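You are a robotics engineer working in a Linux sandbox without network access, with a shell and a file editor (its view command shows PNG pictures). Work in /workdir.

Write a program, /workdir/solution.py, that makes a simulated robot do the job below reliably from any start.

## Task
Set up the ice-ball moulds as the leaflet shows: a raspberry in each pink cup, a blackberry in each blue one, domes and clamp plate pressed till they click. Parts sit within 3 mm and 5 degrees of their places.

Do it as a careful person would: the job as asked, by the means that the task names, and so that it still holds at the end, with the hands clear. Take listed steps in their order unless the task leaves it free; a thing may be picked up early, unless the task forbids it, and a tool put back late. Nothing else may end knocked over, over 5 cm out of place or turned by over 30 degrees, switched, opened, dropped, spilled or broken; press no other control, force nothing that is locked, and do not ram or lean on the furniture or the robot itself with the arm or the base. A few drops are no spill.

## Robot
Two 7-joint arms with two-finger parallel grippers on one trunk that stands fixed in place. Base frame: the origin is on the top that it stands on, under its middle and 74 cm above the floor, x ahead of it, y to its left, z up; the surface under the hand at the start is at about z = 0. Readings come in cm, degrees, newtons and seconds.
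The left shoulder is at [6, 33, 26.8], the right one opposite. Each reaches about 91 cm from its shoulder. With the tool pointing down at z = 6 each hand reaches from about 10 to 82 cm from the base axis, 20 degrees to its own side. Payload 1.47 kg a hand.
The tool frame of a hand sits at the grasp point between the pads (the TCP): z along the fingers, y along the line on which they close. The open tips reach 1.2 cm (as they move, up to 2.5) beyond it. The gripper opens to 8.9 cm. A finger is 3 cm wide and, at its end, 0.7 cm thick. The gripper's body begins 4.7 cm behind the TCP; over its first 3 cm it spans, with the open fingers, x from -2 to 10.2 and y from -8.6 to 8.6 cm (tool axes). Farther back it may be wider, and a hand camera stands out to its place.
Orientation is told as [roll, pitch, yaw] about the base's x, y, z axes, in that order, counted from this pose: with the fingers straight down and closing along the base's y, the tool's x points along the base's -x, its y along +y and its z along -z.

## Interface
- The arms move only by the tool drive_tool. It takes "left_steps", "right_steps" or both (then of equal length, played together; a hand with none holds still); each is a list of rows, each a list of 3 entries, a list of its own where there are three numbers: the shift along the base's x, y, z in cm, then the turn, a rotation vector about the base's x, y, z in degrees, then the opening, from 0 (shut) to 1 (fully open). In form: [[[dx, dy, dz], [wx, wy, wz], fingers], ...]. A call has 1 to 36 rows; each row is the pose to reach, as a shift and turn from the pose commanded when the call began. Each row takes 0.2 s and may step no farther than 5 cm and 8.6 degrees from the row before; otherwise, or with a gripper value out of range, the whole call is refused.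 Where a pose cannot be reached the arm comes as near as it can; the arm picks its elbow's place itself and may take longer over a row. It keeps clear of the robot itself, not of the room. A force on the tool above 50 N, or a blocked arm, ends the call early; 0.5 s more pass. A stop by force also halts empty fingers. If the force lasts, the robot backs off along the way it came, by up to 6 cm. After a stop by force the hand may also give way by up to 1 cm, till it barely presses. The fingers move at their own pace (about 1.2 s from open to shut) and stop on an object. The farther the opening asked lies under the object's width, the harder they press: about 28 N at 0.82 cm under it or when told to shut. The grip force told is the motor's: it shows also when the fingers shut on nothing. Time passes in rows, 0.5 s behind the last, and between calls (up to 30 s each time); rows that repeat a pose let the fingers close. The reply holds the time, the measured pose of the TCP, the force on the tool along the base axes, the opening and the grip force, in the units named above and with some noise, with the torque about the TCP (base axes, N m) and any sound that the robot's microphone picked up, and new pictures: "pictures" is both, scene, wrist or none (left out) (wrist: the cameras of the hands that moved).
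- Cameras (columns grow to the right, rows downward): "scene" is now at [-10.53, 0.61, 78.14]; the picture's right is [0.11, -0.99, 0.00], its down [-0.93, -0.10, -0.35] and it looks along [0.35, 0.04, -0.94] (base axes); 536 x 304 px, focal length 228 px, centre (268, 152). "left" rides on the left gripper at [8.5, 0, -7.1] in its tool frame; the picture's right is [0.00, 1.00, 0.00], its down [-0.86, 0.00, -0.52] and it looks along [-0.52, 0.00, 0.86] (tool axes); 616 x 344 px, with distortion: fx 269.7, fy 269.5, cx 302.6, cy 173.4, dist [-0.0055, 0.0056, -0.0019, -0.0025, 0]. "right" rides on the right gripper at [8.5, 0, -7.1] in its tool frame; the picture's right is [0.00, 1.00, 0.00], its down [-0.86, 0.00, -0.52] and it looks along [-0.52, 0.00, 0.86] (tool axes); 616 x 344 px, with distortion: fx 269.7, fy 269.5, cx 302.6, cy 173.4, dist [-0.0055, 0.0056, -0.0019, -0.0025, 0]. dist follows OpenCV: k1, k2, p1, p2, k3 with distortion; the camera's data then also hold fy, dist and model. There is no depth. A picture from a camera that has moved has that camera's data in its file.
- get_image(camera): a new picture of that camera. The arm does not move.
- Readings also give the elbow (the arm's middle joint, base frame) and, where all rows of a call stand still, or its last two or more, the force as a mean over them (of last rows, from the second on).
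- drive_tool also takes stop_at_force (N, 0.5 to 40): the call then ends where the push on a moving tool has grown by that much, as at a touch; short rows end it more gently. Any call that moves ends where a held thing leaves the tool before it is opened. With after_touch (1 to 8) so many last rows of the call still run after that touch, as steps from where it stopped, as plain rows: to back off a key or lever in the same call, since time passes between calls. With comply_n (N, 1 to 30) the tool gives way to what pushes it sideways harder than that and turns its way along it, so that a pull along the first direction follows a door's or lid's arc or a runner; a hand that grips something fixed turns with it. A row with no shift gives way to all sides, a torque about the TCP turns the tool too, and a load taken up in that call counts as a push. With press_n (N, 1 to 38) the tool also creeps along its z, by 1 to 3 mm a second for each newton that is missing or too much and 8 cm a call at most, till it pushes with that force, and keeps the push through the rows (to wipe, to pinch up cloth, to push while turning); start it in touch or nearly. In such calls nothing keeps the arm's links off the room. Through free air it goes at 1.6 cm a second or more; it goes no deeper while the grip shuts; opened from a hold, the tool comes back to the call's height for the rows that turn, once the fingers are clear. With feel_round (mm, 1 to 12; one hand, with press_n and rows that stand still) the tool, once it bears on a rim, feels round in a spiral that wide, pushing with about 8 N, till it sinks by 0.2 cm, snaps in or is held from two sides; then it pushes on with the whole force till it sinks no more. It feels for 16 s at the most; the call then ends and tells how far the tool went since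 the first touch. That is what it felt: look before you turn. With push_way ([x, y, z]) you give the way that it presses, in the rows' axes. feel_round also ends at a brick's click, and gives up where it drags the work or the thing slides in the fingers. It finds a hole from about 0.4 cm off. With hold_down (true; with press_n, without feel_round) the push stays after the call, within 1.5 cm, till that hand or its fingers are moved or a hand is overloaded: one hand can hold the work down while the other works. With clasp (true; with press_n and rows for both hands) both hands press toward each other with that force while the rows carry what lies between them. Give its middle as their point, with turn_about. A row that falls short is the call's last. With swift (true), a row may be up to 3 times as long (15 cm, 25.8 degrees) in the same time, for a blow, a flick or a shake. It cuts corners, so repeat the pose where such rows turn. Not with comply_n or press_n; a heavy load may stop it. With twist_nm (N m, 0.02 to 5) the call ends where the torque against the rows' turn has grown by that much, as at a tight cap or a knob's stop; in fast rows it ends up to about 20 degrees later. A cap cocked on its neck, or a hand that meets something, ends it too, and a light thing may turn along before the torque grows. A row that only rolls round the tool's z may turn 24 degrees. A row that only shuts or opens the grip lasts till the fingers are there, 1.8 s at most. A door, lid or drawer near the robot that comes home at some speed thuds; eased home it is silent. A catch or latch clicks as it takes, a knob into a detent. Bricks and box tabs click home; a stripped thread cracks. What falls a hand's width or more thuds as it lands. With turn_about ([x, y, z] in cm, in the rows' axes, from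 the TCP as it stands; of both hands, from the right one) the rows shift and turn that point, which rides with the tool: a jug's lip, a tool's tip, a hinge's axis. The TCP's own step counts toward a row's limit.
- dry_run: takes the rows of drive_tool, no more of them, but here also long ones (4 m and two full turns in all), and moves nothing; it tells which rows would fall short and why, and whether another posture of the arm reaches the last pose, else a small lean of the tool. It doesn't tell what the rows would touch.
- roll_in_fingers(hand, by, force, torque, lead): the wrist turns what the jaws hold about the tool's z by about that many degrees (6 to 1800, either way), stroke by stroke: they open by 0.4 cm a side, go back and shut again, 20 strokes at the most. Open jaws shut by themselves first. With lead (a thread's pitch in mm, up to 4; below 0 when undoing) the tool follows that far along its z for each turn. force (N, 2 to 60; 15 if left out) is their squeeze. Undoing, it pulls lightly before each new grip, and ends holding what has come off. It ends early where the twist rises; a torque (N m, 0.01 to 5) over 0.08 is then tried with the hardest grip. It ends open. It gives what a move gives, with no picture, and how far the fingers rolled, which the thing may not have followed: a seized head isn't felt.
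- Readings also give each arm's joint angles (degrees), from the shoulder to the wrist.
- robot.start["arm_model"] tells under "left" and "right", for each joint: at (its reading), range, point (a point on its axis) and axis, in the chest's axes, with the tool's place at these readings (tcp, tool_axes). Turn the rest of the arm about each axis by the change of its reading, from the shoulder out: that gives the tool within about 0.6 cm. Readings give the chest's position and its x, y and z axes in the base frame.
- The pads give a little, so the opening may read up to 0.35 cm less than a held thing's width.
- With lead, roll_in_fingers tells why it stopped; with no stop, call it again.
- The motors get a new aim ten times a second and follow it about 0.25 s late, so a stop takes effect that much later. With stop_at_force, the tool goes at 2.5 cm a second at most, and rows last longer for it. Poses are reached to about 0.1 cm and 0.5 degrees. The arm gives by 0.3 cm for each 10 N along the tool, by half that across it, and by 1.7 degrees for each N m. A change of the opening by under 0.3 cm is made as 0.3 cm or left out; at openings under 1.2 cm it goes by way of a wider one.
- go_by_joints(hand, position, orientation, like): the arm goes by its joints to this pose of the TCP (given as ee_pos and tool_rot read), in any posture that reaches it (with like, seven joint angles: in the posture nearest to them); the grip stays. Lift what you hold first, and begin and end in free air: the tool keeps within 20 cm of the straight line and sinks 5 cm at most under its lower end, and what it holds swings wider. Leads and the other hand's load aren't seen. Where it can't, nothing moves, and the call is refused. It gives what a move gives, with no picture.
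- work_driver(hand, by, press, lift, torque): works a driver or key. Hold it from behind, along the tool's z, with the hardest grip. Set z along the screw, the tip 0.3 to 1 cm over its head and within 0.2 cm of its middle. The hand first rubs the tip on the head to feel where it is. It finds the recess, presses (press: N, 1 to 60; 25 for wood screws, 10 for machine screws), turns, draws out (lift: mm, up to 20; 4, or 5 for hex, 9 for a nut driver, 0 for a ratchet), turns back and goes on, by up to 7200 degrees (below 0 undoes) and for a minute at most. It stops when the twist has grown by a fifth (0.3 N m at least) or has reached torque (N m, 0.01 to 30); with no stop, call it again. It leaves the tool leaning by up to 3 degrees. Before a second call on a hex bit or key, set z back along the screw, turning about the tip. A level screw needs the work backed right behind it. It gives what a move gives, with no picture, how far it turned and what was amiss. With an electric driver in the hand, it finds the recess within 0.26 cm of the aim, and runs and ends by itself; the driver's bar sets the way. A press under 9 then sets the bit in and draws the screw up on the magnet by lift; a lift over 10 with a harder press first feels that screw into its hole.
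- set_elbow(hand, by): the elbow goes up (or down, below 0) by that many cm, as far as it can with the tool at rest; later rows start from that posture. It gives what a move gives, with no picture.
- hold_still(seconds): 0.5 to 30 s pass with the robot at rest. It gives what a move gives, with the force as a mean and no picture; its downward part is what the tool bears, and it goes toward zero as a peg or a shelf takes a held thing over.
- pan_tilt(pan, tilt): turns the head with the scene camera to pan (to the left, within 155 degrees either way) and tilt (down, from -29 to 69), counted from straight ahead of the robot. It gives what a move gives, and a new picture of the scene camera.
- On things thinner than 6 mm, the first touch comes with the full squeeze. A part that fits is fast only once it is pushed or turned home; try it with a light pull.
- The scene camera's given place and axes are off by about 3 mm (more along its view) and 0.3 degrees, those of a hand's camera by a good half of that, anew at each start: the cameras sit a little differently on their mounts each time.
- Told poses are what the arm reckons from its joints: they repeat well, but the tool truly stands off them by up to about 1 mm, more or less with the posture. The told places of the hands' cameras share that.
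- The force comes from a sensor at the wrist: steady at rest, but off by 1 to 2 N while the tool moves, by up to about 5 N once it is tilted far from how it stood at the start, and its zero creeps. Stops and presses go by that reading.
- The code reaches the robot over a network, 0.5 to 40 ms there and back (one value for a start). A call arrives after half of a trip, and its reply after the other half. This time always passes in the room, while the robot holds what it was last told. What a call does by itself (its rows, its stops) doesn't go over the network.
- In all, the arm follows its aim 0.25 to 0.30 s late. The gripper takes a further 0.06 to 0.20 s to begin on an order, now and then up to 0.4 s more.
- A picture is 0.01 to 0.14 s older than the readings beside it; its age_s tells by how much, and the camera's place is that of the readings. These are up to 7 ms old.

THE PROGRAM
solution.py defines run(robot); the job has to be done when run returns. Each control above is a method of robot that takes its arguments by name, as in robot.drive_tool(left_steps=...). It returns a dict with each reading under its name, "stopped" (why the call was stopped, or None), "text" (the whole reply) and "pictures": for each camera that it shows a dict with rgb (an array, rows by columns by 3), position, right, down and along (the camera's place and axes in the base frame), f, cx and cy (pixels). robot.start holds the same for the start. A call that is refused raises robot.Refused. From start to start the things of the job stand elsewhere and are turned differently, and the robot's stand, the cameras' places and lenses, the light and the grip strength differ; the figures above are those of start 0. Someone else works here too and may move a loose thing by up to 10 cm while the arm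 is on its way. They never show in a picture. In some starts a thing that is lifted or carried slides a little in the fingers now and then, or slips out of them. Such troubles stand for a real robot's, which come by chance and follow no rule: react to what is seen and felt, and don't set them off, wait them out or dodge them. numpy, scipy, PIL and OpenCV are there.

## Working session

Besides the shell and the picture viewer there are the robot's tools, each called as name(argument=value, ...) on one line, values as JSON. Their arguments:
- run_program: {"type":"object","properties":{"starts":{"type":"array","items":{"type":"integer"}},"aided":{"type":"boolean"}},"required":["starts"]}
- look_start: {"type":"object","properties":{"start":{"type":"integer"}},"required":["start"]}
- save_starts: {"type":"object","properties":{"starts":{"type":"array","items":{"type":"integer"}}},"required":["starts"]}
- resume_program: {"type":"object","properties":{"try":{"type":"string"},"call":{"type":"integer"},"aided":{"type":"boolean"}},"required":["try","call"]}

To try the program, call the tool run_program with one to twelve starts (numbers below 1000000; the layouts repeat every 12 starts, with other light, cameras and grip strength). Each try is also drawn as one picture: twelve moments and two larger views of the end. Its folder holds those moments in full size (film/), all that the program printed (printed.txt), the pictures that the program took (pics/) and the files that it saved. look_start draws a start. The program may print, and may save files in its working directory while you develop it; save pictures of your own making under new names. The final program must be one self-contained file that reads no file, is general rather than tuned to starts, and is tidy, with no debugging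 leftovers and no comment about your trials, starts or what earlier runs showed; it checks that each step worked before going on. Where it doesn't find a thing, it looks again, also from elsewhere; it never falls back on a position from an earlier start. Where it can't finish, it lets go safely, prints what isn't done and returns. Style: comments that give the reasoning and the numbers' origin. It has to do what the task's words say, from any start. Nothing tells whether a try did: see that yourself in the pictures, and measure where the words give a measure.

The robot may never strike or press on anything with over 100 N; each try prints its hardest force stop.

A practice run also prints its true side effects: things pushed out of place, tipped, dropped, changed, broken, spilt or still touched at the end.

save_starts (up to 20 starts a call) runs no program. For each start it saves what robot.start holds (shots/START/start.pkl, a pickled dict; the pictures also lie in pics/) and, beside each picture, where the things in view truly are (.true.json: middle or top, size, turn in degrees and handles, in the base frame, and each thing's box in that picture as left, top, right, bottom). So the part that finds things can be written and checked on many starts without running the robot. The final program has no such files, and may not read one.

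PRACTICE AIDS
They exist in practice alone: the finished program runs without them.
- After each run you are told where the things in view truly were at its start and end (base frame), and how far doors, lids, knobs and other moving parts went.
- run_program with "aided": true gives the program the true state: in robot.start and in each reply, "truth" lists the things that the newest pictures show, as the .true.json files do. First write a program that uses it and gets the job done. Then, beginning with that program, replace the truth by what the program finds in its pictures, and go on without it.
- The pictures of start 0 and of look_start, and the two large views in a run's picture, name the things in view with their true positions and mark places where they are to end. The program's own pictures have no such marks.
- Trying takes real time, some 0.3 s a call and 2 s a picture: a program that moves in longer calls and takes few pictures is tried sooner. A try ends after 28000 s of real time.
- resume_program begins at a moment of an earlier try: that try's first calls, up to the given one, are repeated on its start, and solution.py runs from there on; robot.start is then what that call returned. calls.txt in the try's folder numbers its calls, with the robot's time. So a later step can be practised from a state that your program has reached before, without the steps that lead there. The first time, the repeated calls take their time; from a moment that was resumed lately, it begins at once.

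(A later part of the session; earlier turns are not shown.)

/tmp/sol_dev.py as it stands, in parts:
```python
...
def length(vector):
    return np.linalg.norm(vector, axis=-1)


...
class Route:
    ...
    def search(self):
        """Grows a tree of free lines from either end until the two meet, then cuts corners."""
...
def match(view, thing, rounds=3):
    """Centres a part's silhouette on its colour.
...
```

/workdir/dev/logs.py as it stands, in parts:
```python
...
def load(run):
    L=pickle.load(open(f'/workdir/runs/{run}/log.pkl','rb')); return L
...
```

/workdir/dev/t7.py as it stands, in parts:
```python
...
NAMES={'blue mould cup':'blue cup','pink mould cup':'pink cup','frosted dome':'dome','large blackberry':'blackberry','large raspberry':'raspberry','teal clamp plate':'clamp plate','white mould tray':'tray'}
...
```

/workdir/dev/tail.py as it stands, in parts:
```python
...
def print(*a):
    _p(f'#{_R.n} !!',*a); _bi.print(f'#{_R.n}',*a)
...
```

run_program(starts=[0,1,2,3,4,5,6,7], aided=true)

```text
start 0: the program ran to its end; ended at 1040 s after 573 calls; force stops 0; side effects: none; picture: runs/038_start0/film.png
truly, at the start (base frame, cm): white mould tray middle [19.7, 9.5, 3.5], turned -84.0 degrees; pink mould cup middle [1.9, 20.1, 1.8], turned -62.0 degrees; pink mould cup middle [20.9, 28.3, 1.8], turned 10.0 degrees; large raspberry middle [24.2, 45.3, 1.6], turned -18.0 degrees; large blackberry middle [29.0, 47.2, 1.6], turned 32.0 degrees; blue mould cup middle [36.2, 32.5, 1.8], turned -79.0 degrees; large blackberry middle [27.1, 52.0, 1.6], turned 82.0 degrees; frosted dome middle [15.3, -6.0, 2.3], turned -106.0 degrees; frosted dome middle [0.9, -9.8, 2.3], turned -123.0 degrees; frosted dome middle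 [27.1, -12.2, 2.3], turned 45.0 degrees; frosted dome middle [40.0, -11.6, 2.3], turned -178.0 degrees; teal clamp plate middle [32.7, -28.3, 1.7], turned -114.0 degrees; leaflet middle [54.6, 17.9, 13.3], turned -92.0 degrees; square berry dish middle [25.6, 48.7, 0.5], turned -68.0 degrees
truly, at the end (base frame, cm): white mould tray middle [19.3, 9.2, 3.5], turned -83.0 degrees; pink mould cup middle [14.5, 13.1, 2.2], turned -40.0 degrees; large raspberry middle [14.5, 13.1, 2.1], turned 73.0 degrees; pink mould cup middle [24.2, 5.4, 2.2], turned -35.0 degrees; large raspberry middle [24.1, 5.4, 2.3], turned -139.0 degrees; blue mould cup middle [15.5, 4.5, 2.2], turned 138.0 degrees; large blackberry middle [23.2, 14.0, 2.3], turned 7.0 degrees; blue mould cup middle [23.2, 14.1, 2.2], turned 33.0 degrees; large blackberry middle [15.5, 4.4, 2.3], turned 160.0 degrees; frosted dome middle [10.4, -1.6, 1.9], turned -160.0 degrees; frosted dome middle [14.5, 13.1, 5.6], turned 62.0 degrees; frosted dome middle [24.2, 5.4, 5.6], turned 52.0 degrees; frosted dome middle [23.2, 14.1, 5.6], turned -127.0 degrees; teal clamp plate middle [32.7, -28.3, 1.7], turned -114.0 degrees; walnut sleeve middle [23.1, -75.5, 2.1], turned -90.0 degrees; walnut sleeve middle [17.1, -75.5, 2.1], turned -90.0 degrees
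#23 DROP transit pink cup [25.1 14.7 14.9]
#25 pink cup: dropped on purpose
#94 blue cup: the right hand does not get there
#230 DROP transit raspberry [23.1 21.6 16.3]
#232 raspberry: dropped on purpose
#376 DROP late dome [15.5 -3.4 15.4]
#378 dome: dropped on purpose
#386 dome: the hand was stopped on its way down to the dome
#410 dome: the dome did not click
#420 dome: the dome is not where it was seen
#423 dome: what was taken for a dome does not look like one from close by
#461 dome: the dome is not between the fingers
#470 dome: the dome is not between the fingers
#477 dome: the hand was stopped on its way down to the dome
#483 dome: what was taken for a dome does not look like one from close by
#513 dome: the dome did not click
#527 dome: the dome is not between the fingers
#533 dome: what was taken for a dome does not look like one from close by
#544 dome: the left arm was stopped on its way: stopped (left hand): the held thing left the tool; the commanded pose is now the measured one
#556 dome: the dome is not where it was seen
#571 dome: no hand has room to bring a dome to its place
#571 Stopped, as the dome could not be put in its place.  Not done: dome, clamp plate.
#573 END t=1040 cpu 103

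start 1: the program ran to its end; ended at 921 s after 514 calls; force stops 0; side effects: none; picture: runs/038_start1/film.png
truly, at the start (base frame, cm): white mould tray middle [34.5, -10.1, 3.5], turned 141.0 degrees; pink mould cup middle [20.8, 6.4, 1.8], turned 28.0 degrees; large raspberry middle [5.4, 16.9, 1.6], turned -68.0 degrees; pink mould cup middle [15.1, -25.6, 1.8], turned 107.0 degrees; large raspberry middle [7.3, 12.0, 1.6], turned -18.0 degrees; blue mould cup middle [-3.4, -18.0, 1.8], turned -45.0 degrees; blue mould cup middle [12.2, -4.8, 1.8], turned 19.0 degrees; large blackberry middle [10.3, 18.8, 1.6], turned 82.0 degrees; frosted dome middle [34.4, -33.3, 2.3], turned 81.0 degrees; frosted dome middle [44.6, -30.2, 2.3], turned -57.0 degrees; frosted dome middle [48.1, -18.4, 2.3], turned -84.0 degrees; frosted dome middle [40.4, -50.3, 2.3], turned -4.0 degrees; teal clamp plate middle [58.2, -43.8, 1.7], turned 14.0 degrees; leaflet middle [50.2, 6.0, 13.3], turned -48.0 degrees
truly, at the end (base frame, cm): white mould tray middle [34.7, -10.1, 3.5], turned 142.0 degrees; pink mould cup middle [40.8, -9.4, 2.2], turned -25.0 degrees; large raspberry middle [28.6, -10.8, 2.3], turned -75.0 degrees; pink mould cup middle [28.7, -10.7, 2.2], turned 72.0 degrees; large raspberry middle [40.7, -9.4, 2.3], turned 133.0 degrees; blue mould cup middle [35.2, -16.2, 2.2], turned -5.0 degrees; blue mould cup middle [34.1, -4.0, 2.2], turned 45.0 degrees; large blackberry middle [35.3, -16.2, 2.3], turned -145.0 degrees; frosted dome middle [26.6, -42.3, 1.9], turned -87.0 degrees; frosted dome middle [34.1, -4.0, 5.6], turned -73.0 degrees; frosted dome middle [40.8, -9.4, 5.6], turned -77.0 degrees; frosted dome middle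 [28.7, -10.7, 5.6], turned 124.0 degrees; teal clamp plate middle [58.2, -43.8, 1.7], turned 14.0 degrees
#38 DROP late blue cup [21.4 -3.4 13.1]
#40 blue cup: dropped on purpose
#79 DROP station pink cup [ 28.  -10.   13.3]
#81 pink cup: dropped on purpose
#199 DROP transit blackberry [22.6  5.6 13.5]
#201 blackberry: dropped on purpose
#214 blackberry: there is no room for the hand at the blackberry
#282 blackberry: no hand has room to bring a blackberry to its place
#348 DROP station dome [34.  -4.3 14.6]
#350 dome: dropped on purpose
#405 DROP transit dome [ 35.  -31.8  14.8]
#407 dome: dropped on purpose
#433 dome: the dome did not click
#445 dome: the hand was stopped on its way down to the dome
#458 dome: the fingers did not close on the dome as they should
#463 dome: there is no room for the hand at the dome
#470 dome: the dome is not between the fingers
#476 dome: what was taken for a dome does not look like one from close by
#486 dome: the dome is not between the fingers
#494 dome: the dome is not between the fingers
#506 dome: the dome is not between the fingers
#506 Stopped, as the dome could not be put in its place.  Not done: dome, clamp plate.
#514 END t=921 cpu 94

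start 2: the program ran to its end; ended at 897 s after 510 calls; force stops 0; side effects: none; picture: runs/038_start2/film.png
truly, at the start (base frame, cm): white mould tray middle [23.9, 5.4, 3.5], turned -96.0 degrees; pink mould cup middle [17.5, 21.4, 1.8], turned 161.0 degrees; large raspberry middle [29.7, 45.4, 1.6], turned -68.0 degrees; pink mould cup middle [36.4, 30.9, 1.8], turned -80.0 degrees; large raspberry middle [31.6, 40.6, 1.6], turned -18.0 degrees; blue mould cup middle [20.7, 42.2, 1.8], turned -20.0 degrees; large blackberry middle [36.4, 42.5, 1.6], turned 32.0 degrees; blue mould cup middle [42.3, 17.8, 1.8], turned -123.0 degrees; large blackberry middle [34.5, 47.3, 1.6], turned 82.0 degrees; frosted dome middle [27.7, -8.9, 2.3], turned -86.0 degrees; frosted dome middle [29.6, -23.5, 2.3], turned 72.0 degrees; frosted dome middle [40.6, -20.1, 2.3], turned -94.0 degrees; frosted dome middle [38.9, -4.0, 2.3], turned -178.0 degrees; teal clamp plate middle [34.3, -39.7, 1.7], turned 116.0 degrees; leaflet middle [61.8, 14.8, 13.3], turned -102.0 degrees; square berry dish middle [33.0, 43.9, 0.5], turned -68.0 degrees
truly, at the end (base frame, cm): white mould tray middle [23.8, 6.1, 3.5], turned -98.0 degrees; pink mould cup middle [27.5, 1.1, 2.2], turned 153.0 degrees; pink mould cup middle [20.1, 10.8, 2.2], turned 74.0 degrees; blue mould cup middle [18.9, 2.6, 2.2], turned 159.0 degrees; blue mould cup middle [28.7, 9.6, 2.2], turned 168.0 degrees; large blackberry middle [18.9, 2.6, 2.1], turned -131.0 degrees; frosted dome middle [20.1, 10.8, 5.6], turned -150.0 degrees; frosted dome middle [17.4, -22.4, 1.9], turned 113.0 degrees; frosted dome middle [28.7, 9.6, 5.6], turned -27.0 degrees; frosted dome middle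 [27.5, 1.1, 5.6], turned 173.0 degrees; teal clamp plate middle [34.3, -39.7, 1.7], turned 116.0 degrees; walnut sleeve middle [28.1, -80.5, 2.1], turned -90.0 degrees
#16 DROP transit pink cup [33.8  7.9 13.1]
#18 pink cup: dropped on purpose
#54 DROP late blue cup [38.9 16.5 13.2]
#56 blue cup: dropped on purpose
#91 pink cup: the tray is not to be seen under the hand
#99 pink cup: the tray is not to be seen under the hand
#107 pink cup: the tray is not to be seen under the hand
#268 DROP late blackberry [15.2 12.5 15.3]
#270 blackberry: dropped on purpose
#376 DROP transit dome [ 29.5 -23.5  14.6]
#378 dome: dropped on purpose
#386 dome: the dome is not between the fingers
#432 dome: the dome is not where it was seen
#436 dome: what was taken for a dome does not look like one from close by
#442 dome: the hand was stopped on its way down to the dome
#447 dome: what was taken for a dome does not look like one from close by
#453 dome: the hand was stopped on its way down to the dome
#458 dome: the dome is not where it was seen
#465 dome: the dome is not between the fingers
#490 dome: the dome did not click
#500 dome: the dome is not where it was seen
#506 dome: the dome is not between the fingers
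#506 Stopped, as the dome could not be put in its place.  Not done: dome, clamp plate.
#510 END t=897 cpu 104

start 3: the program ran to its end; ended at 886 s after 475 calls; force stops 0; side effects: none; picture: runs/038_start3/film.png
truly, at the start (base frame, cm): white mould tray middle [35.2, -18.2, 3.5], turned -47.0 degrees; pink mould cup middle [18.0, -10.7, 1.8], turned 40.0 degrees; large raspberry middle [5.8, 13.6, 1.6], turned -12.0 degrees; pink mould cup middle [10.6, -5.1, 1.8], turned -141.0 degrees; large raspberry middle [10.8, 12.5, 1.6], turned 38.0 degrees; blue mould cup middle [15.9, -26.4, 1.8], turned 48.0 degrees; large blackberry middle [11.9, 17.6, 1.6], turned 88.0 degrees; blue mould cup middle [23.3, 3.1, 1.8], turned -129.0 degrees; large blackberry middle [6.9, 18.7, 1.6], turned 138.0 degrees; frosted dome middle [64.4, -30.9, 2.3], turned 125.0 degrees; frosted dome middle [28.4, -32.3, 2.3], turned -53.0 degrees; frosted dome middle [48.0, -31.6, 2.3], turned 158.0 degrees; frosted dome middle [60.8, -49.3, 2.3], turned -49.0 degrees; teal clamp plate middle [45.5, -62.9, 1.7], turned -90.0 degrees; leaflet middle [60.9, -1.7, 13.3], turned -52.0 degrees
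truly, at the end (base frame, cm): white mould tray middle [34.8, -18.1, 3.5], turned -47.0 degrees; pink mould cup middle [41.0, -18.3, 2.2], turned 160.0 degrees; large raspberry middle [28.6, -17.8, 2.2], turned -59.0 degrees; pink mould cup middle [28.6, -17.9, 2.2], turned 113.0 degrees; large raspberry middle [40.8, -18.3, 2.1], turned 18.0 degrees; blue mould cup middle [34.6, -24.1, 2.2], turned -59.0 degrees; blue mould cup middle [35.1, -12.0, 2.2], turned -36.0 degrees; large blackberry middle [34.7, -24.0, 2.1], turned -137.0 degrees; frosted dome middle [35.1, -12.0, 5.6], turned 157.0 degrees; frosted dome middle [18.7, -29.8, 1.9], turned -148.0 degrees; frosted dome middle [55.4, -41.4, 1.9], turned -4.0 degrees; frosted dome middle [41.0, -18.3, 5.6], turned -7.0 degrees; teal clamp plate middle [45.5, -62.9, 1.7], turned -90.0 degrees
#16 pink cup: the hand was stopped on its way down to the pink cup
#21 pink cup: the pink cup is not where it was seen
#29 pink cup: the pink cup is not in the fingers
#79 DROP station pink cup [ 29.2 -17.9  13. ]
#81 pink cup: dropped on purpose
#152 DROP station raspberry [ 40.9 -18.4  13.1]
#154 raspberry: dropped on purpose
#250 DROP hover blackberry [ 34.9 -23.8   7.9]
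#252 blackberry: dropped on purpose
#271 DROP transit dome [ 47.8 -31.5  14.6]
#273 dome: dropped on purpose
#313 DROP hover dome [ 35.3 -12.   10.1]
#315 dome: dropped on purpose
#324 dome: the dome is not in the fingers
#357 dome: the fingers did not close on the dome as they should
#368 DROP transit dome [ 31.  -26.1  14.8]
#370 dome: dropped on purpose
#379 dome: the dome is not between the fingers
#386 dome: the hand was stopped on its way down to the dome
#412 dome: the dome did not click
#423 dome: the dome is not where it was seen
#428 dome: the hand was stopped on its way down to the dome
#452 dome: the dome did not click
#465 dome: the hand was stopped on its way down to the dome
#472 dome: the hand was stopped on its way down to the dome
#472 Stopped, as the dome could not be put in its place.  Not done: dome, dome, clamp plate.
#475 END t=886 cpu 105

start 4: the program ran to its end; ended at 852 s after 466 calls; force stops 0; side effects: im dome3 is still touched; picture: runs/038_start4/film.png
truly, at the start (base frame, cm): white mould tray middle [29.0, 16.1, 3.5], turned 91.0 degrees; pink mould cup middle [39.6, 47.8, 1.8], turned -86.0 degrees; large raspberry middle [23.5, 53.8, 1.6], turned -86.0 degrees; pink mould cup middle [28.2, 66.0, 1.8], turned -92.0 degrees; large raspberry middle [23.9, 48.6, 1.6], turned -36.0 degrees; blue mould cup middle [11.7, 46.5, 1.8], turned 89.0 degrees; large blackberry middle [29.1, 49.0, 1.6], turned 14.0 degrees; blue mould cup middle [34.4, 31.1, 1.8], turned -92.0 degrees; large blackberry middle [28.7, 54.2, 1.6], turned 64.0 degrees; frosted dome middle [12.6, -20.8, 2.3], turned 73.0 degrees; frosted dome middle [23.8, -2.2, 2.3], turned -101.0 degrees; frosted dome middle [21.8, -17.8,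 2.3], turned 46.0 degrees; frosted dome middle [41.8, -1.8, 2.3], turned 3.0 degrees; teal clamp plate middle [36.4, -24.1, 1.7], turned -114.0 degrees; leaflet middle [58.4, 27.7, 13.3], turned -98.0 degrees
truly, at the end (base frame, cm): white mould tray middle [28.8, 16.1, 3.5], turned 92.0 degrees; pink mould cup middle [24.3, 20.2, 2.2], turned -166.0 degrees; large raspberry middle [24.3, 20.3, 2.1], turned -33.0 degrees; pink mould cup middle [33.2, 11.9, 2.2], turned 166.0 degrees; large raspberry middle [33.4, 11.9, 2.1], turned 43.0 degrees; blue mould cup middle [24.6, 11.7, 2.2], turned 121.0 degrees; large blackberry middle [33.1, 20.5, 2.3], turned 47.0 degrees; blue mould cup middle [33.1, 20.5, 2.2], turned -107.0 degrees; large blackberry middle [24.5, 11.7, 2.3], turned -173.0 degrees; frosted dome middle [12.6, -20.8, 2.3], turned 73.0 degrees; frosted dome middle [33.2, 11.9, 5.6], turned -69.0 degrees; frosted dome middle [23.5, -65.3, 35.7], turned -108.0 degrees; frosted dome middle [33.1, 20.5, 5.6], turned 14.0 degrees; teal clamp plate middle [36.4, -24.1, 1.7], turned -114.0 degrees; walnut sleeve middle [22.1, -70.5, 2.1], turned -90.0 degrees; walnut sleeve middle [28.1, -70.5, 2.1], turned -90.0 degrees
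#37 DROP transit blue cup [35.6 28.  13. ]
#39 blue cup: dropped on purpose
#119 raspberry: the right hand does not get there
#143 DROP transit raspberry [28.7 39.9 13.6]
#145 raspberry: dropped on purpose
#232 DROP hover raspberry [24.7 20.1  7.9]
#234 raspberry: dropped on purpose
#321 DROP station dome [33.2 20.6 14.6]
#323 dome: dropped on purpose
#355 DROP transit dome [25.  -9.7 15.3]
#357 dome: dropped on purpose
#368 dome: the hand was stopped on its way down to the dome
#376 dome: the dome is not between the fingers
#400 dome: the dome did not click
#412 dome: the hand was stopped on its way down to the dome
#417 dome: the dome is not where it was seen
#422 dome: the hand was stopped on its way down to the dome
#430 dome: the dome is not between the fingers
#454 dome: the dome did not click
#464 dome: the dome is not where it was seen
#464 Stopped, as the dome could not be put in its place.  Not done: dome, dome, clamp plate.
#466 END t=852 cpu 99

start 5: the program ran to its end; ended at 861 s after 508 calls; force stops 0; side effects: none; picture: runs/038_start5/film.png
truly, at the start (base frame, cm): white mould tray middle [29.7, -16.6, 3.5], turned -45.0 degrees; pink mould cup middle [14.8, -25.2, 1.8], turned 5.0 degrees; large raspberry middle [7.1, 14.1, 1.6], turned -44.0 degrees; pink mould cup middle [2.6, -12.0, 1.8], turned -49.0 degrees; large raspberry middle [10.8, 10.4, 1.6], turned 6.0 degrees; blue mould cup middle [12.0, -6.5, 1.8], turned 52.0 degrees; large blackberry middle [14.5, 14.1, 1.6], turned 56.0 degrees; blue mould cup middle [23.8, -2.9, 1.8], turned -52.0 degrees; large blackberry middle [10.8, 17.8, 1.6], turned 106.0 degrees; frosted dome middle [35.7, -31.9, 2.3], turned -115.0 degrees; frosted dome middle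 [48.1, -32.3, 2.3], turned 147.0 degrees; frosted dome middle [53.5, -25.4, 2.3], turned 34.0 degrees; teal clamp plate middle [52.7, -54.7, 1.7], turned -80.0 degrees; leaflet middle [52.5, 5.0, 13.3], turned -36.0 degrees
truly, at the end (base frame, cm): white mould tray middle [29.7, -16.6, 3.5], turned -45.0 degrees; pink mould cup middle [23.7, -16.7, 2.2], turned 98.0 degrees; pink mould cup middle [35.8, -16.6, 2.2], turned 5.0 degrees; large raspberry middle [23.8, -16.7, 2.3], turned -47.0 degrees; blue mould cup middle [29.7, -22.7, 2.2], turned 22.0 degrees; blue mould cup middle [29.7, -10.5, 2.2], turned 23.0 degrees; large blackberry middle [29.6, -10.5, 2.3], turned 65.0 degrees; frosted dome middle [23.7, -16.7, 5.6], turned -174.0 degrees; frosted dome middle [29.7, -22.7, 5.6], turned -179.0 degrees; frosted dome middle [29.7, -10.5, 5.6], turned 124.0 degrees; teal clamp plate middle [32.6, -19.2, 9.6], turned 24.0 degrees
#27 DROP station pink cup [ 36.  -16.5  12.8]
#29 pink cup: dropped on purpose
#187 blackberry: the blackberry is not in the fingers
#216 raspberry: the raspberry is not in the fingers
#253 blackberry: there is no room for the hand at the blackberry
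#338 dome: there is no room for the hand at the dome
#350 DROP hover dome [ 23.8 -16.5  10.5]
#352 dome: dropped on purpose
#408 clamp plate: the clamp plate is not between the fingers
#413 clamp plate: the clamp plate is not where it was seen
#422 DROP transit clamp plate [ 34.3 -20.6  15.4]
#424 clamp plate: dropped on purpose
#431 clamp plate: the hand was stopped on its way down to the clamp plate
#439 clamp plate: what was taken for a clamp plate does not look like one from close by
#506 Stopped, as no clamp plate is to be seen.  Not done: clamp plate.
#508 END t=861 cpu 85

start 6: the program ran to its end; ended at 295 s after 150 calls; force stops 0; side effects: none; picture: runs/038_start6/film.png
truly, at the start (base frame, cm): white mould tray middle [35.3, 14.4, 3.5], turned -39.0 degrees; pink mould cup middle [24.0, 31.7, 1.8], turned 105.0 degrees; large raspberry middle [53.6, 55.0, 1.6], turned -155.0 degrees; pink mould cup middle [54.3, 32.0, 1.8], turned -63.0 degrees; large raspberry middle [48.9, 52.7, 1.6], turned -105.0 degrees; blue mould cup middle [47.4, 25.3, 1.8], turned 67.0 degrees; large blackberry middle [51.1, 48.0, 1.6], turned -55.0 degrees; blue mould cup middle [31.7, 38.6, 1.8], turned -74.0 degrees; large blackberry middle [55.8, 50.3, 1.6], turned -5.0 degrees; frosted dome middle [14.5, -4.8, 2.3], turned 53.0 degrees; frosted dome middle [12.6, 22.4, 2.3], turned 156.0 degrees; frosted dome middle [1.5, 13.8, 2.3], turned -21.0 degrees; frosted dome middle [21.6, 2.4, 2.3], turned 110.0 degrees; teal clamp plate middle [5.4, -13.7, 1.7], turned -54.0 degrees; leaflet middle [60.9, 4.8, 13.3], turned -124.0 degrees; square berry dish middle [52.4, 51.5, 0.5], turned -155.0 degrees
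truly, at the end (base frame, cm): white mould tray middle [35.3, 14.4, 3.5], turned -39.0 degrees; pink mould cup middle [29.6, 30.6, 2.9], turned -145.0 degrees; pink mould cup middle [36.0, 8.5, 2.2], turned -101.0 degrees; large raspberry middle [48.9, 52.7, 1.6], turned -105.0 degrees; blue mould cup middle [41.3, 15.1, 2.2], turned 89.0 degrees; blue mould cup middle [31.7, 38.6, 1.8], turned -74.0 degrees; frosted dome middle [14.5, -4.8, 2.3], turned 53.0 degrees; frosted dome middle [12.6, 22.4, 2.3], turned 156.0 degrees; frosted dome middle [1.5, 13.8, 2.3], turned -21.0 degrees; frosted dome middle [21.6, 2.4, 2.3], turned 110.0 degrees; teal clamp plate middle [5.4, -13.7, 1.7], turned -54.0 degrees
#69 DROP transit pink cup [29.5 26.6 14. ]
#71 pink cup: dropped on purpose
#80 pink cup: the pink cup is not between the fingers
#85 pink cup: what was taken for a pink cup does not look like one from close by
#104 pink cup: the fingers did not close on the pink cup as they should
#112 pink cup: the pink cup is not between the fingers
#120 pink cup: the pink cup is not between the fingers
#126 pink cup: what was taken for a pink cup does not look like one from close by
#137 pink cup: the pink cup is not between the fingers
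#142 pink cup: what was taken for a pink cup does not look like one from close by
#149 pink cup: what was taken for a pink cup does not look like one from close by
#149 Stopped, as the pink cup could not be put in its place.  Not done: pink cup, blue cup, raspberry, blackberry, raspberry, blackberry, dome, dome, dome, dome, clamp plate.
#150 END t=295 cpu 54

start 7: the program ran to its end; ended at 882 s after 489 calls; force stops 0; side effects: none; picture: runs/038_start7/film.png
truly, at the start (base frame, cm): white mould tray middle [29.0, -7.6, 3.5], turned 79.0 degrees; pink mould cup middle [18.8, 36.1, 1.8], turned -120.0 degrees; large raspberry middle [24.0, 24.1, 1.6], turned -90.0 degrees; pink mould cup middle [11.2, -11.0, 1.8], turned -77.0 degrees; large raspberry middle [24.0, 18.9, 1.6], turned -40.0 degrees; blue mould cup middle [49.3, 8.8, 1.8], turned -68.0 degrees; large blackberry middle [29.2, 18.9, 1.6], turned 10.0 degrees; blue mould cup middle [3.4, 20.4, 1.8], turned -121.0 degrees; large blackberry middle [29.2, 24.1, 1.6], turned 60.0 degrees; frosted dome middle [25.7, -24.6, 2.3], turned 120.0 degrees; frosted dome middle [35.6, -23.8, 2.3], turned 171.0 degrees; frosted dome middle [36.2, -51.8, 2.3], turned -36.0 degrees; leaflet middle [59.1, -24.1, 13.3], turned -69.0 degrees; square berry dish middle [26.6, 21.5, 0.5], turned -90.0 degrees
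truly, at the end (base frame, cm): white mould tray middle [27.8, -7.6, 3.5], turned 77.0 degrees; pink mould cup middle [24.7, -2.4, 2.2], turned 24.0 degrees; large raspberry middle [24.6, -2.4, 2.3], turned -26.0 degrees; pink mould cup middle [31.1, -12.7, 2.2], turned -39.0 degrees; large raspberry middle [30.7, -12.6, 2.2], turned -156.0 degrees; blue mould cup middle [33.0, -4.2, 2.2], turned -81.0 degrees; large blackberry middle [33.0, -4.4, 2.1], turned 87.0 degrees; blue mould cup middle [22.7, -10.8, 2.2], turned 66.0 degrees; large blackberry middle [22.7, -10.7, 2.3], turned -175.0 degrees; frosted dome middle [24.7, -2.4, 5.6], turned 152.0 degrees; frosted dome middle [22.7, -10.8, 5.6], turned 83.0 degrees; frosted dome middle [33.0, -4.2, 5.6], turned -156.0 degrees; frosted dome middle [31.1, -12.7, 5.6], turned -42.0 degrees; teal clamp plate middle [27.8, -7.6, 7.7], turned -103.0 degrees
#105 DROP transit blue cup [26.4  2.  16. ]
#107 blue cup: dropped on purpose
#191 DROP transit blackberry [34.5  1.7 14.6]
#193 blackberry: dropped on purpose
#312 DROP station dome [ 31.5 -13.1  14.6]
#314 dome: dropped on purpose
#352 DROP station dome [33.  -4.2 14.8]
#354 dome: dropped on purpose
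#412 DROP late dome [ 24.9 -20.2  24.4]
#414 dome: dropped on purpose
#424 dome: the fingers did not close on the dome as they should
#460 DROP transit clamp plate [ 37.4 -31.2  12.9]
#462 clamp plate: dropped on purpose
#489 END t=882 cpu 76
```

```bash
cd /workdir
python3 dev/logs.py 038_start3 show 316 326 | cut -c1-190; grep -n -A12 '#315 !!' runs/038_start3/detail.txt | cut -c1-150; python3 dev/logs.py 038_start0 show 540 544 | cut -c1-190
cat > dev/s4.py <<'E'
exec(open('dev/logs.py').read().split("if __name__=='__main__' and len")[0])
import re,glob
for d in sorted(glob.glob(f'runs/{sys.argv[1]}_start*')):
    L=load(d[5:])
    for m in re.finditer(r'#(\d+) DROP (\w+) ([a-z ]+) \[(.*)\]',open(d+'/printed.txt').read()):
        n=int(m[1]); at=np.array(m[4].split(),float); c=[]
        for k in range(n+2,min(n+30,len(L))):
            if not isinstance(L[k][2],str) and L[k][2].get('pictures'):
                c=[t for t in L[k][2].get('truth',[]) if NAMES.get(t['name'])==m[3] and length(t['centre'][:2]-at[:2])<16]
                if c: break
        t=min(c,key=lambda t:length(t['centre'][:2]-at[:2])) if c else {}
        print(d[14:],n,m[2],m[3],at[2],'->',t.get('centre'),t.get('tilt',0),end=' | ')
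    print()
E
python3 dev/s4.py 038
```

```text
316 drive r t572.0 rows 3 d[-0.03 -0.16  4.47] ask 1.27 {} -> [35.32, -12.15, 14.59] F [0.0, -0.2, -0.3] w 2.16 27.3  
317 go_by r t572.9  {} -> [35.32, -12.16, 14.56] F [0.0, -0.2, -0.3] w 2.16 26.8  
318 drive r t573.6 rows 1 d[0. 0. 0.] ask 1.27 {'pictures': 'wrist'} -> [35.32, -12.15, 14.56] F [0.0, -0.2, -0.3] w 2.16 27.0  
319 drive r t574.5 rows 1 d[0.02 0.05 0.  ] ask 1.27 {} -> [35.4, -12.02, 14.57] F [0.0, 0.0, -0.3] w 2.16 27.0  
320 drive r t576.9 rows 9 d[-0.06 -0.08 -4.47] ask 1.27 {'stop_at_force': 4.0} -> [35.34, -12.12, 10.14] F [0.0, -0.2, -0.2] w 2.16 27.6  
321 drive r t577.6 rows 1 d[0. 0. 0.] ask 1.27 {'pictures': 'wrist'} -> [35.33, -12.13, 10.15] F [-0.1, -0.1, -0.3] w 2.16 27.4  
322 drive r t578.5 rows 1 d[ 0.05  0.03 -0.05] ask 1.27 {'stop_at_force': 4.0} -> [35.33, -12.13, 10.15] F [-0.1, 0.0, -0.3] w 2.16 27.5  
323 drive r t579.4 rows 14 d[ 0.05  0.03 -1.95] ask 1.27 {'stop_at_force': 4.0} -> [35.38, -12.1, 10.11] F [-0.3, -0.1, 0.3] w 2.16 27.2  stopped in row 2 (right hand): the force on the tool
324 drive r t589.3 rows 3 d[0. 0. 0.] ask 1.27 {'press_n': 8, 'feel_round': 4, 'push_way': [0, 0, -1]} -> [35.18, -11.75, 10.71] F [0.5, -1.0, 2.8] w 0.8 0.5  stopped in row 3 (right hand): 
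325 drive r t590.9 rows 3 d[0. 0. 0.] ask 3.46 {} -> [35.17, -11.72, 10.68] F [-0.1, -0.8, 2.9] w 3.44 0.1  
326 drive r t592.1 rows 3 d[ 0.23 -0.3   3.89] ask 3.46 {} -> [35.27, -12.06, 14.47] F [-0.1, 0.1, -0.4] w 3.44 0.1  
179:#315 !! dome: dropped on purpose
180-     #318 fit tray 0.78 s11 d[-0.01 -0.01  0.  ] dyaw 0.1 err [-0.09 -0.08  0.05] yaw -0.2
181-     #318 inhand true-believed (tool) [ 0.09 -0.03  1.36] tilt 0
182-     #321 fit tray 0.70 s13 d[ 0.03 -0.    0.  ] dyaw -0.1 err [-0.06 -0.08  0.05] yaw -0.4
183-     #321 inhand true-believed (tool) [ 0.08 -0.02  1.35] tilt 0
184-   #323 drive  [35.38, -12.1, 10.11] F [-0.3, -0.1, 0.3] w 2.16 stopped=stopped in row 2 (right hand): touch; the 
185-     #323 gentle dome True over 1.51
186-   #324 drive 8 [35.18, -11.75, 10.71] F [0.5, -1.0, 2.8] w 0.8 stopped=stopped in row 3 (right hand): the held thing left the tool FEEL [-0.25, 0
187-#324 !! dome: the dome is not in the fingers
188-     #328 seated dome True shown 1.00 colour 1.00
189-     #328 fit tray 0.74 s11 d[-0.04  0.02  0.  ] dyaw -0.0 err [-0.1  -0.06  0.05] yaw -0.4
190-  #328 choose right [ 35.4 -12.1   3.3] score 1.00 cost 0.0 tilt 0 [ 35. -18.  -0. 143.  -0.  54.  -7.] err [-0.   -0.11 -0.1 ]
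191-     #331 fit tray 0.78 s9 d[-0.04  0.    0.  ] dyaw -0.0 err [-0.13 -0.05  0.05] yaw -0.4
540 drive l t982.0 rows 20 d[ 2.15 -1.26 -9.29] ask 4.40 {'stop_at_force': 4.0} -> [14.37, -15.77, 5.66] F [-0.4, 0.0, 0.0] w 4.35 0.2  
541 drive l t982.7 rows 1 d[0. 0. 0.] ask 4.40 {'pictures': 'wrist'} -> [14.35, -15.76, 5.68] F [-0.5, 0.0, 0.0] w 4.35 0.1  
542 drive l t984.8 rows 4 d[0. 0. 0.] ask 1.27 {} -> [14.43, -15.84, 6.0] F [0.6, 0.6, 6.0] w 2.04 22.0  
543 drive l t986.8 rows 7 d[-2.27  1.36  8.94] ask 1.27 {} -> [12.03, -14.4, 14.72] F [-0.6, -0.2, -0.3] w 1.6 17.8  
544 go_by l t989.5  {} -> [17.49, 0.29, 18.01] F [-0.4, -0.1, -0.1] w 1.29 0.0  stopped (left hand): the held thing left the tool; the commanded pose 
0 23 transit pink cup 14.9 -> [23.5, 14.3, 2.2] 0 | 0 230 transit raspberry 16.3 -> [24.3, 5.8, 2.3] 0 | 0 376 late dome 15.4 -> [17.1, -11.2, 1.9] 117 | 
1 38 late blue cup 13.1 -> [22.3, -2.9, 1.8] 0 | 1 79 station pink cup 13.3 -> [28.6, -10.8, 2.2] 0 | 1 199 transit blackberry 13.5 -> [26.1, 9.9, 1.1] 64 | 1 348 station dome 14.6 -> [33.9, -4.2, 5.7] 0 | 1 405 transit dome 14.8 -> [29.7, -43.0, 1.9] 117 | 
2 16 transit pink cup 13.1 -> [35.1, 6.9, 2.7] 22 | 2 54 late blue cup 13.2 -> [33.9, 18.3, 1.8] 0 | 2 268 late blackberry 15.3 -> [16.1, 10.7, 2.6] 119 | 2 376 transit dome 14.6 -> [21.9, -31.7, 1.9] 117 | 
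3 79 station pink cup 13.0 -> [29.1, -18.0, 2.2] 0 | 3 152 station raspberry 13.1 -> [41.5, -18.7, 2.2] 80 | 3 250 hover blackberry 7.9 -> [34.6, -24.0, 2.2] 80 | 3 271 transit dome 14.6 -> [56.6, -37.7, 1.9] 117 | 3 313 hover dome 10.1 -> [35.4, -12.1, 10.2] 0 | 3 368 transit dome 14.8 -> [18.7, -29.8, 1.9] 117 | 
4 37 transit blue cup 13.0 -> [35.1, 31.2, 1.8] 0 | 4 143 transit raspberry 13.6 -> [35.0, 30.1, 1.0] 94 | 4 232 hover raspberry 7.9 -> [24.9, 20.6, 2.2] 64 | 4 321 station dome 14.6 -> [33.2, 20.5, 5.7] 0 | 4 355 transit dome 15.3 -> [24.6, -12.1, 1.9] 117 | 
5 27 station pink cup 12.8 -> [35.6, -16.6, 2.2] 0 | 5 350 hover dome 10.5 -> [23.7, -16.7, 5.7] 0 | 5 422 transit clamp plate 15.4 -> [32.5, -19.1, 9.6] 0 | 
6 69 transit pink cup 14.0 -> [28.8, 30.7, 2.9] 90 | 
7 105 transit blue cup 16.0 -> [33.5, -4.7, 2.2] 0 | 7 191 transit blackberry 14.6 -> [40.1, 9.1, 1.0] 94 | 7 312 station dome 14.6 -> [31.6, -13.2, 5.7] 0 | 7 352 station dome 14.8 -> [33.0, -4.3, 5.7] 0 | 7 412 late dome 24.4 -> [24.0, -18.5, 3.0] 21 | 7 460 transit clamp plate 12.9 -> [36.8, -27.7, 1.7] 0 | 
```

```bash
cd /workdir && python3 - <<'E'
import re,glob,collections,numpy as np
S=collections.defaultdict(list)
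for f in sorted(glob.glob('runs/03[457]_start*/detail.txt')+glob.glob('runs/024_start*/detail.txt')):
    kind=None; cur=[]
    for l in list(open(f))+['#0 t=0 === end [']:
        m=re.match(r'#\d+ t=\d+ === (.*) \[',l)
        if m:
            if cur: S[kind].append((max(c[0] for c in cur),max(c[1] for c in cur),f[5:-11]))
            kind=m[1].split()[-1][-5:]; cur=[]
        m=re.search(r'inhand true-believed \(tool\) \[(.*)\] tilt (\d+)',l)
        if m:
            v=np.array(m[1].split(),float)
            if np.abs(v).max()<2: cur.append((v[2],int(m[2])))
for k,v in S.items():
    print(k,len(v),'slides',[(round(a,2),t,r[4:].replace('start','')) for a,t,r in v if a>0.25])
E
```

```text
cup 189 slides [(np.float64(0.26), 0, '29'), (np.float64(0.27), 1, '55'), (np.float64(0.92), 2, '55')]
dome 180 slides [(np.float64(0.47), 1, '28'), (np.float64(0.61), 2, '36'), (np.float64(0.68), 1, '52')]
plate 45 slides []
berry 139 slides [(np.float64(0.52), 94, '26')]
```

```bash
cd /workdir && python3 dev/logs.py 038_start3 show 12 17 | cut -c1-200; grep -E '#(1[0-9]|2[01]) ' runs/038_start3/detail.txt | cut -c1-130 | tail -9; echo; python3 dev/logs.py 038_start5 show 176 181 | cut -c1-170; python3 dev/logs.py 038_start5 show 204 210 | cut -c1-170; echo; grep -E '#(8[0-9]|9[01]) ' runs/038_start2/detail.txt | cut -c1-150 | tail -8; python3 dev/logs.py 038_start2 pics 2 0.8 91 99
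```

```text
12 go_by l t33.9  {} -> [18.76, 26.88, 45.86] F [0.4, 0.1, 0.0] w 7.48 0.1  
13 go_by l t36.1  {} -> [19.57, -12.77, 12.99] F [0.3, -0.8, -0.2] w 7.48 0.1  
14 drive l t36.9 rows 1 d[0. 0. 0.] ask 7.50 {'pictures': 'wrist'} -> [19.6, -12.74, 13.02] F [0.3, -0.6, -0.4] w 7.48 0.0  
15 drive l t38.1 rows 1 d[-0.37 -0.12  0.03] ask 7.50 {} -> [19.25, -12.88, 13.11] F [0.2, -0.6, -0.3] w 7.48 0.0  
16 drive l t42.3 rows 20 d[-1.27  2.18 -9.36] ask 7.50 {'stop_at_force': 4.0} -> [18.14, -11.17, 5.44] F [-0.4, -0.5, 1.3] w 7.48 0.1  stopped in row 18 (left hand): the force on the tool changed by a
17 drive l t43.5 rows 3 d[0. 0. 0.] ask 7.50 {} -> [18.16, -11.05, 5.46] F [0.3, -0.8, 0.1] w 7.48 0.8  
  #10 route 3
     #14 fit tray 0.95 s13 d[0.08 0.07 0.  ] dyaw -0.0 err [0.09 0.11 0.05] yaw -0.4
     #14 fit pink cup 0.84 s12 d[ 0.17 -0.17  0.  ] err [-0.02  0.01  0.  ]
   #16 drive  [18.14, -11.17, 5.44] F [-0.4, -0.5, 1.3] w 7.48 stopped=stopped in row 18 (left hand): touch; the 
#16 !! pink cup: the hand was stopped on its way down to the pink cup
  #18 choose left [ 18.  -10.7   0. ] score 0.68 cost 1.1 tilt -15 [ 37.  24.  40. 107. -11.  69.  22.] err [-0.02  0.01  0.  ]
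     #21 fit tray 0.98 s13 d[0.01 0.01 0.  ] dyaw 0.0 err [0.1  0.12 0.05] yaw -0.4
#21 !! pink cup: the pink cup is not where it was seen
  #21 choose left [ 23.5 -11.3   0. ] score 0.82 cost 1.2 tilt 0 [ 27.  12.  42. 124. -11.  48.  16.] err [0.04 0.17 0.  ]

176 go_by r t311.1  {} -> [29.66, -10.69, 13.2] F [0.8, 0.2, -0.3] w 2.08 1.5  
177 drive r t311.9 rows 1 d[0. 0. 0.] ask 2.01 {'pictures': 'wrist'} -> [29.65, -10.68, 13.2] F [0.6, 0.2, -1.0] w 2.08 0.4  
178 drive r t312.7 rows 1 d[ 0.05 -0.12  0.  ] ask 2.01 {} -> [29.75, -10.8, 13.17] F [1.0, 0.6, -0.5] w 2.08 1.2  
179 drive r t315.5 rows 11 d[-0.05  0.   -5.25] ask 2.01 {'stop_at_force': 4.0} -> [29.7, -10.85, 7.98] F [0.6, 0.3, 0.0] w 1.99 0.0  
180 drive r t316.2 rows 1 d[0. 0. 0.] ask 2.01 {'pictures': 'wrist'} -> [29.7, -10.86, 7.99] F [0.5, 0.5, 0.1] w 1.99 0.2  
181 drive r t317.0 rows 1 d[0. 0. 0.] ask 2.01 {} -> [29.71, -10.86, 7.99] F [0.5, 0.4, 0.1] w 1.99 0.1  
204 drive r t349.4 rows 2 d[0. 0. 0.] ask 2.70 {} -> [11.08, 10.39, 4.33] F [0.1, 0.1, -0.1] w 2.71 0.1  
205 drive r t350.9 rows 4 d[0. 0. 0.] ask 2.06 {} -> [11.08, 10.39, 4.33] F [0.3, 0.3, 0.1] w 2.04 1.1  
206 drive r t351.7 rows 1 d[0. 0. 0.] ask 2.06 {} -> [11.08, 10.39, 4.34] F [0.4, 0.1, 0.1] w 2.04 0.5  
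207 drive r t352.4 rows 1 d[0. 0. 0.] ask 2.06 {} -> [11.08, 10.39, 4.34] F [0.1, 0.2, 0.3] w 2.04 0.6  
208 drive r t353.1 rows 1 d[0. 0. 0.] ask 2.06 {} -> [11.08, 10.39, 4.34] F [0.1, 0.4, 0.1] w 2.04 1.0  
209 drive r t355.2 rows 8 d[5.29 1.44 9.25] ask 2.06 {} -> [16.4, 11.83, 13.66] F [0.5, 0.3, -0.1] w 1.99 0.1  
210 drive r t356.0 rows 1 d[0. 0. 0.] ask 2.06 {} -> [16.39, 11.84, 13.64] F [0.4, 0.3, 0.0] w 1.99 0.0  

     #80 fit pink cup 0.57 s12 d[-0.53  0.44  0.  ] err [-0.48  0.31 -0.9 ] TILT 22
     #83 fit pink cup 0.42 s19 d[-0.49  0.    0.  ] err [-0.97  0.31 -0.9 ] TILT 22
     #84 closed ask 4.86 5.76 22.8 True
     #88 fit tray 0.59 s11 d[0.18 0.02 0.  ] dyaw -0.2 err [0.14 0.02 0.05] yaw -0.8
     #88 inhand true-believed (tool) [ 0.45  0.03 -0.87] tilt 22
     #91 fit tray 0.39 s14 d[ 0.01 -0.05  0.  ] dyaw -0.4 err [ 0.15 -0.03  0.05] yaw -1.2
     #91 fit tray 0.39 s14 d[-0.36  0.36  0.  ] dyaw 4.7 err [ 0.08 -0.    0.05] yaw -0.6
#91 !! pink cup: the tray is not to be seen under the hand
```

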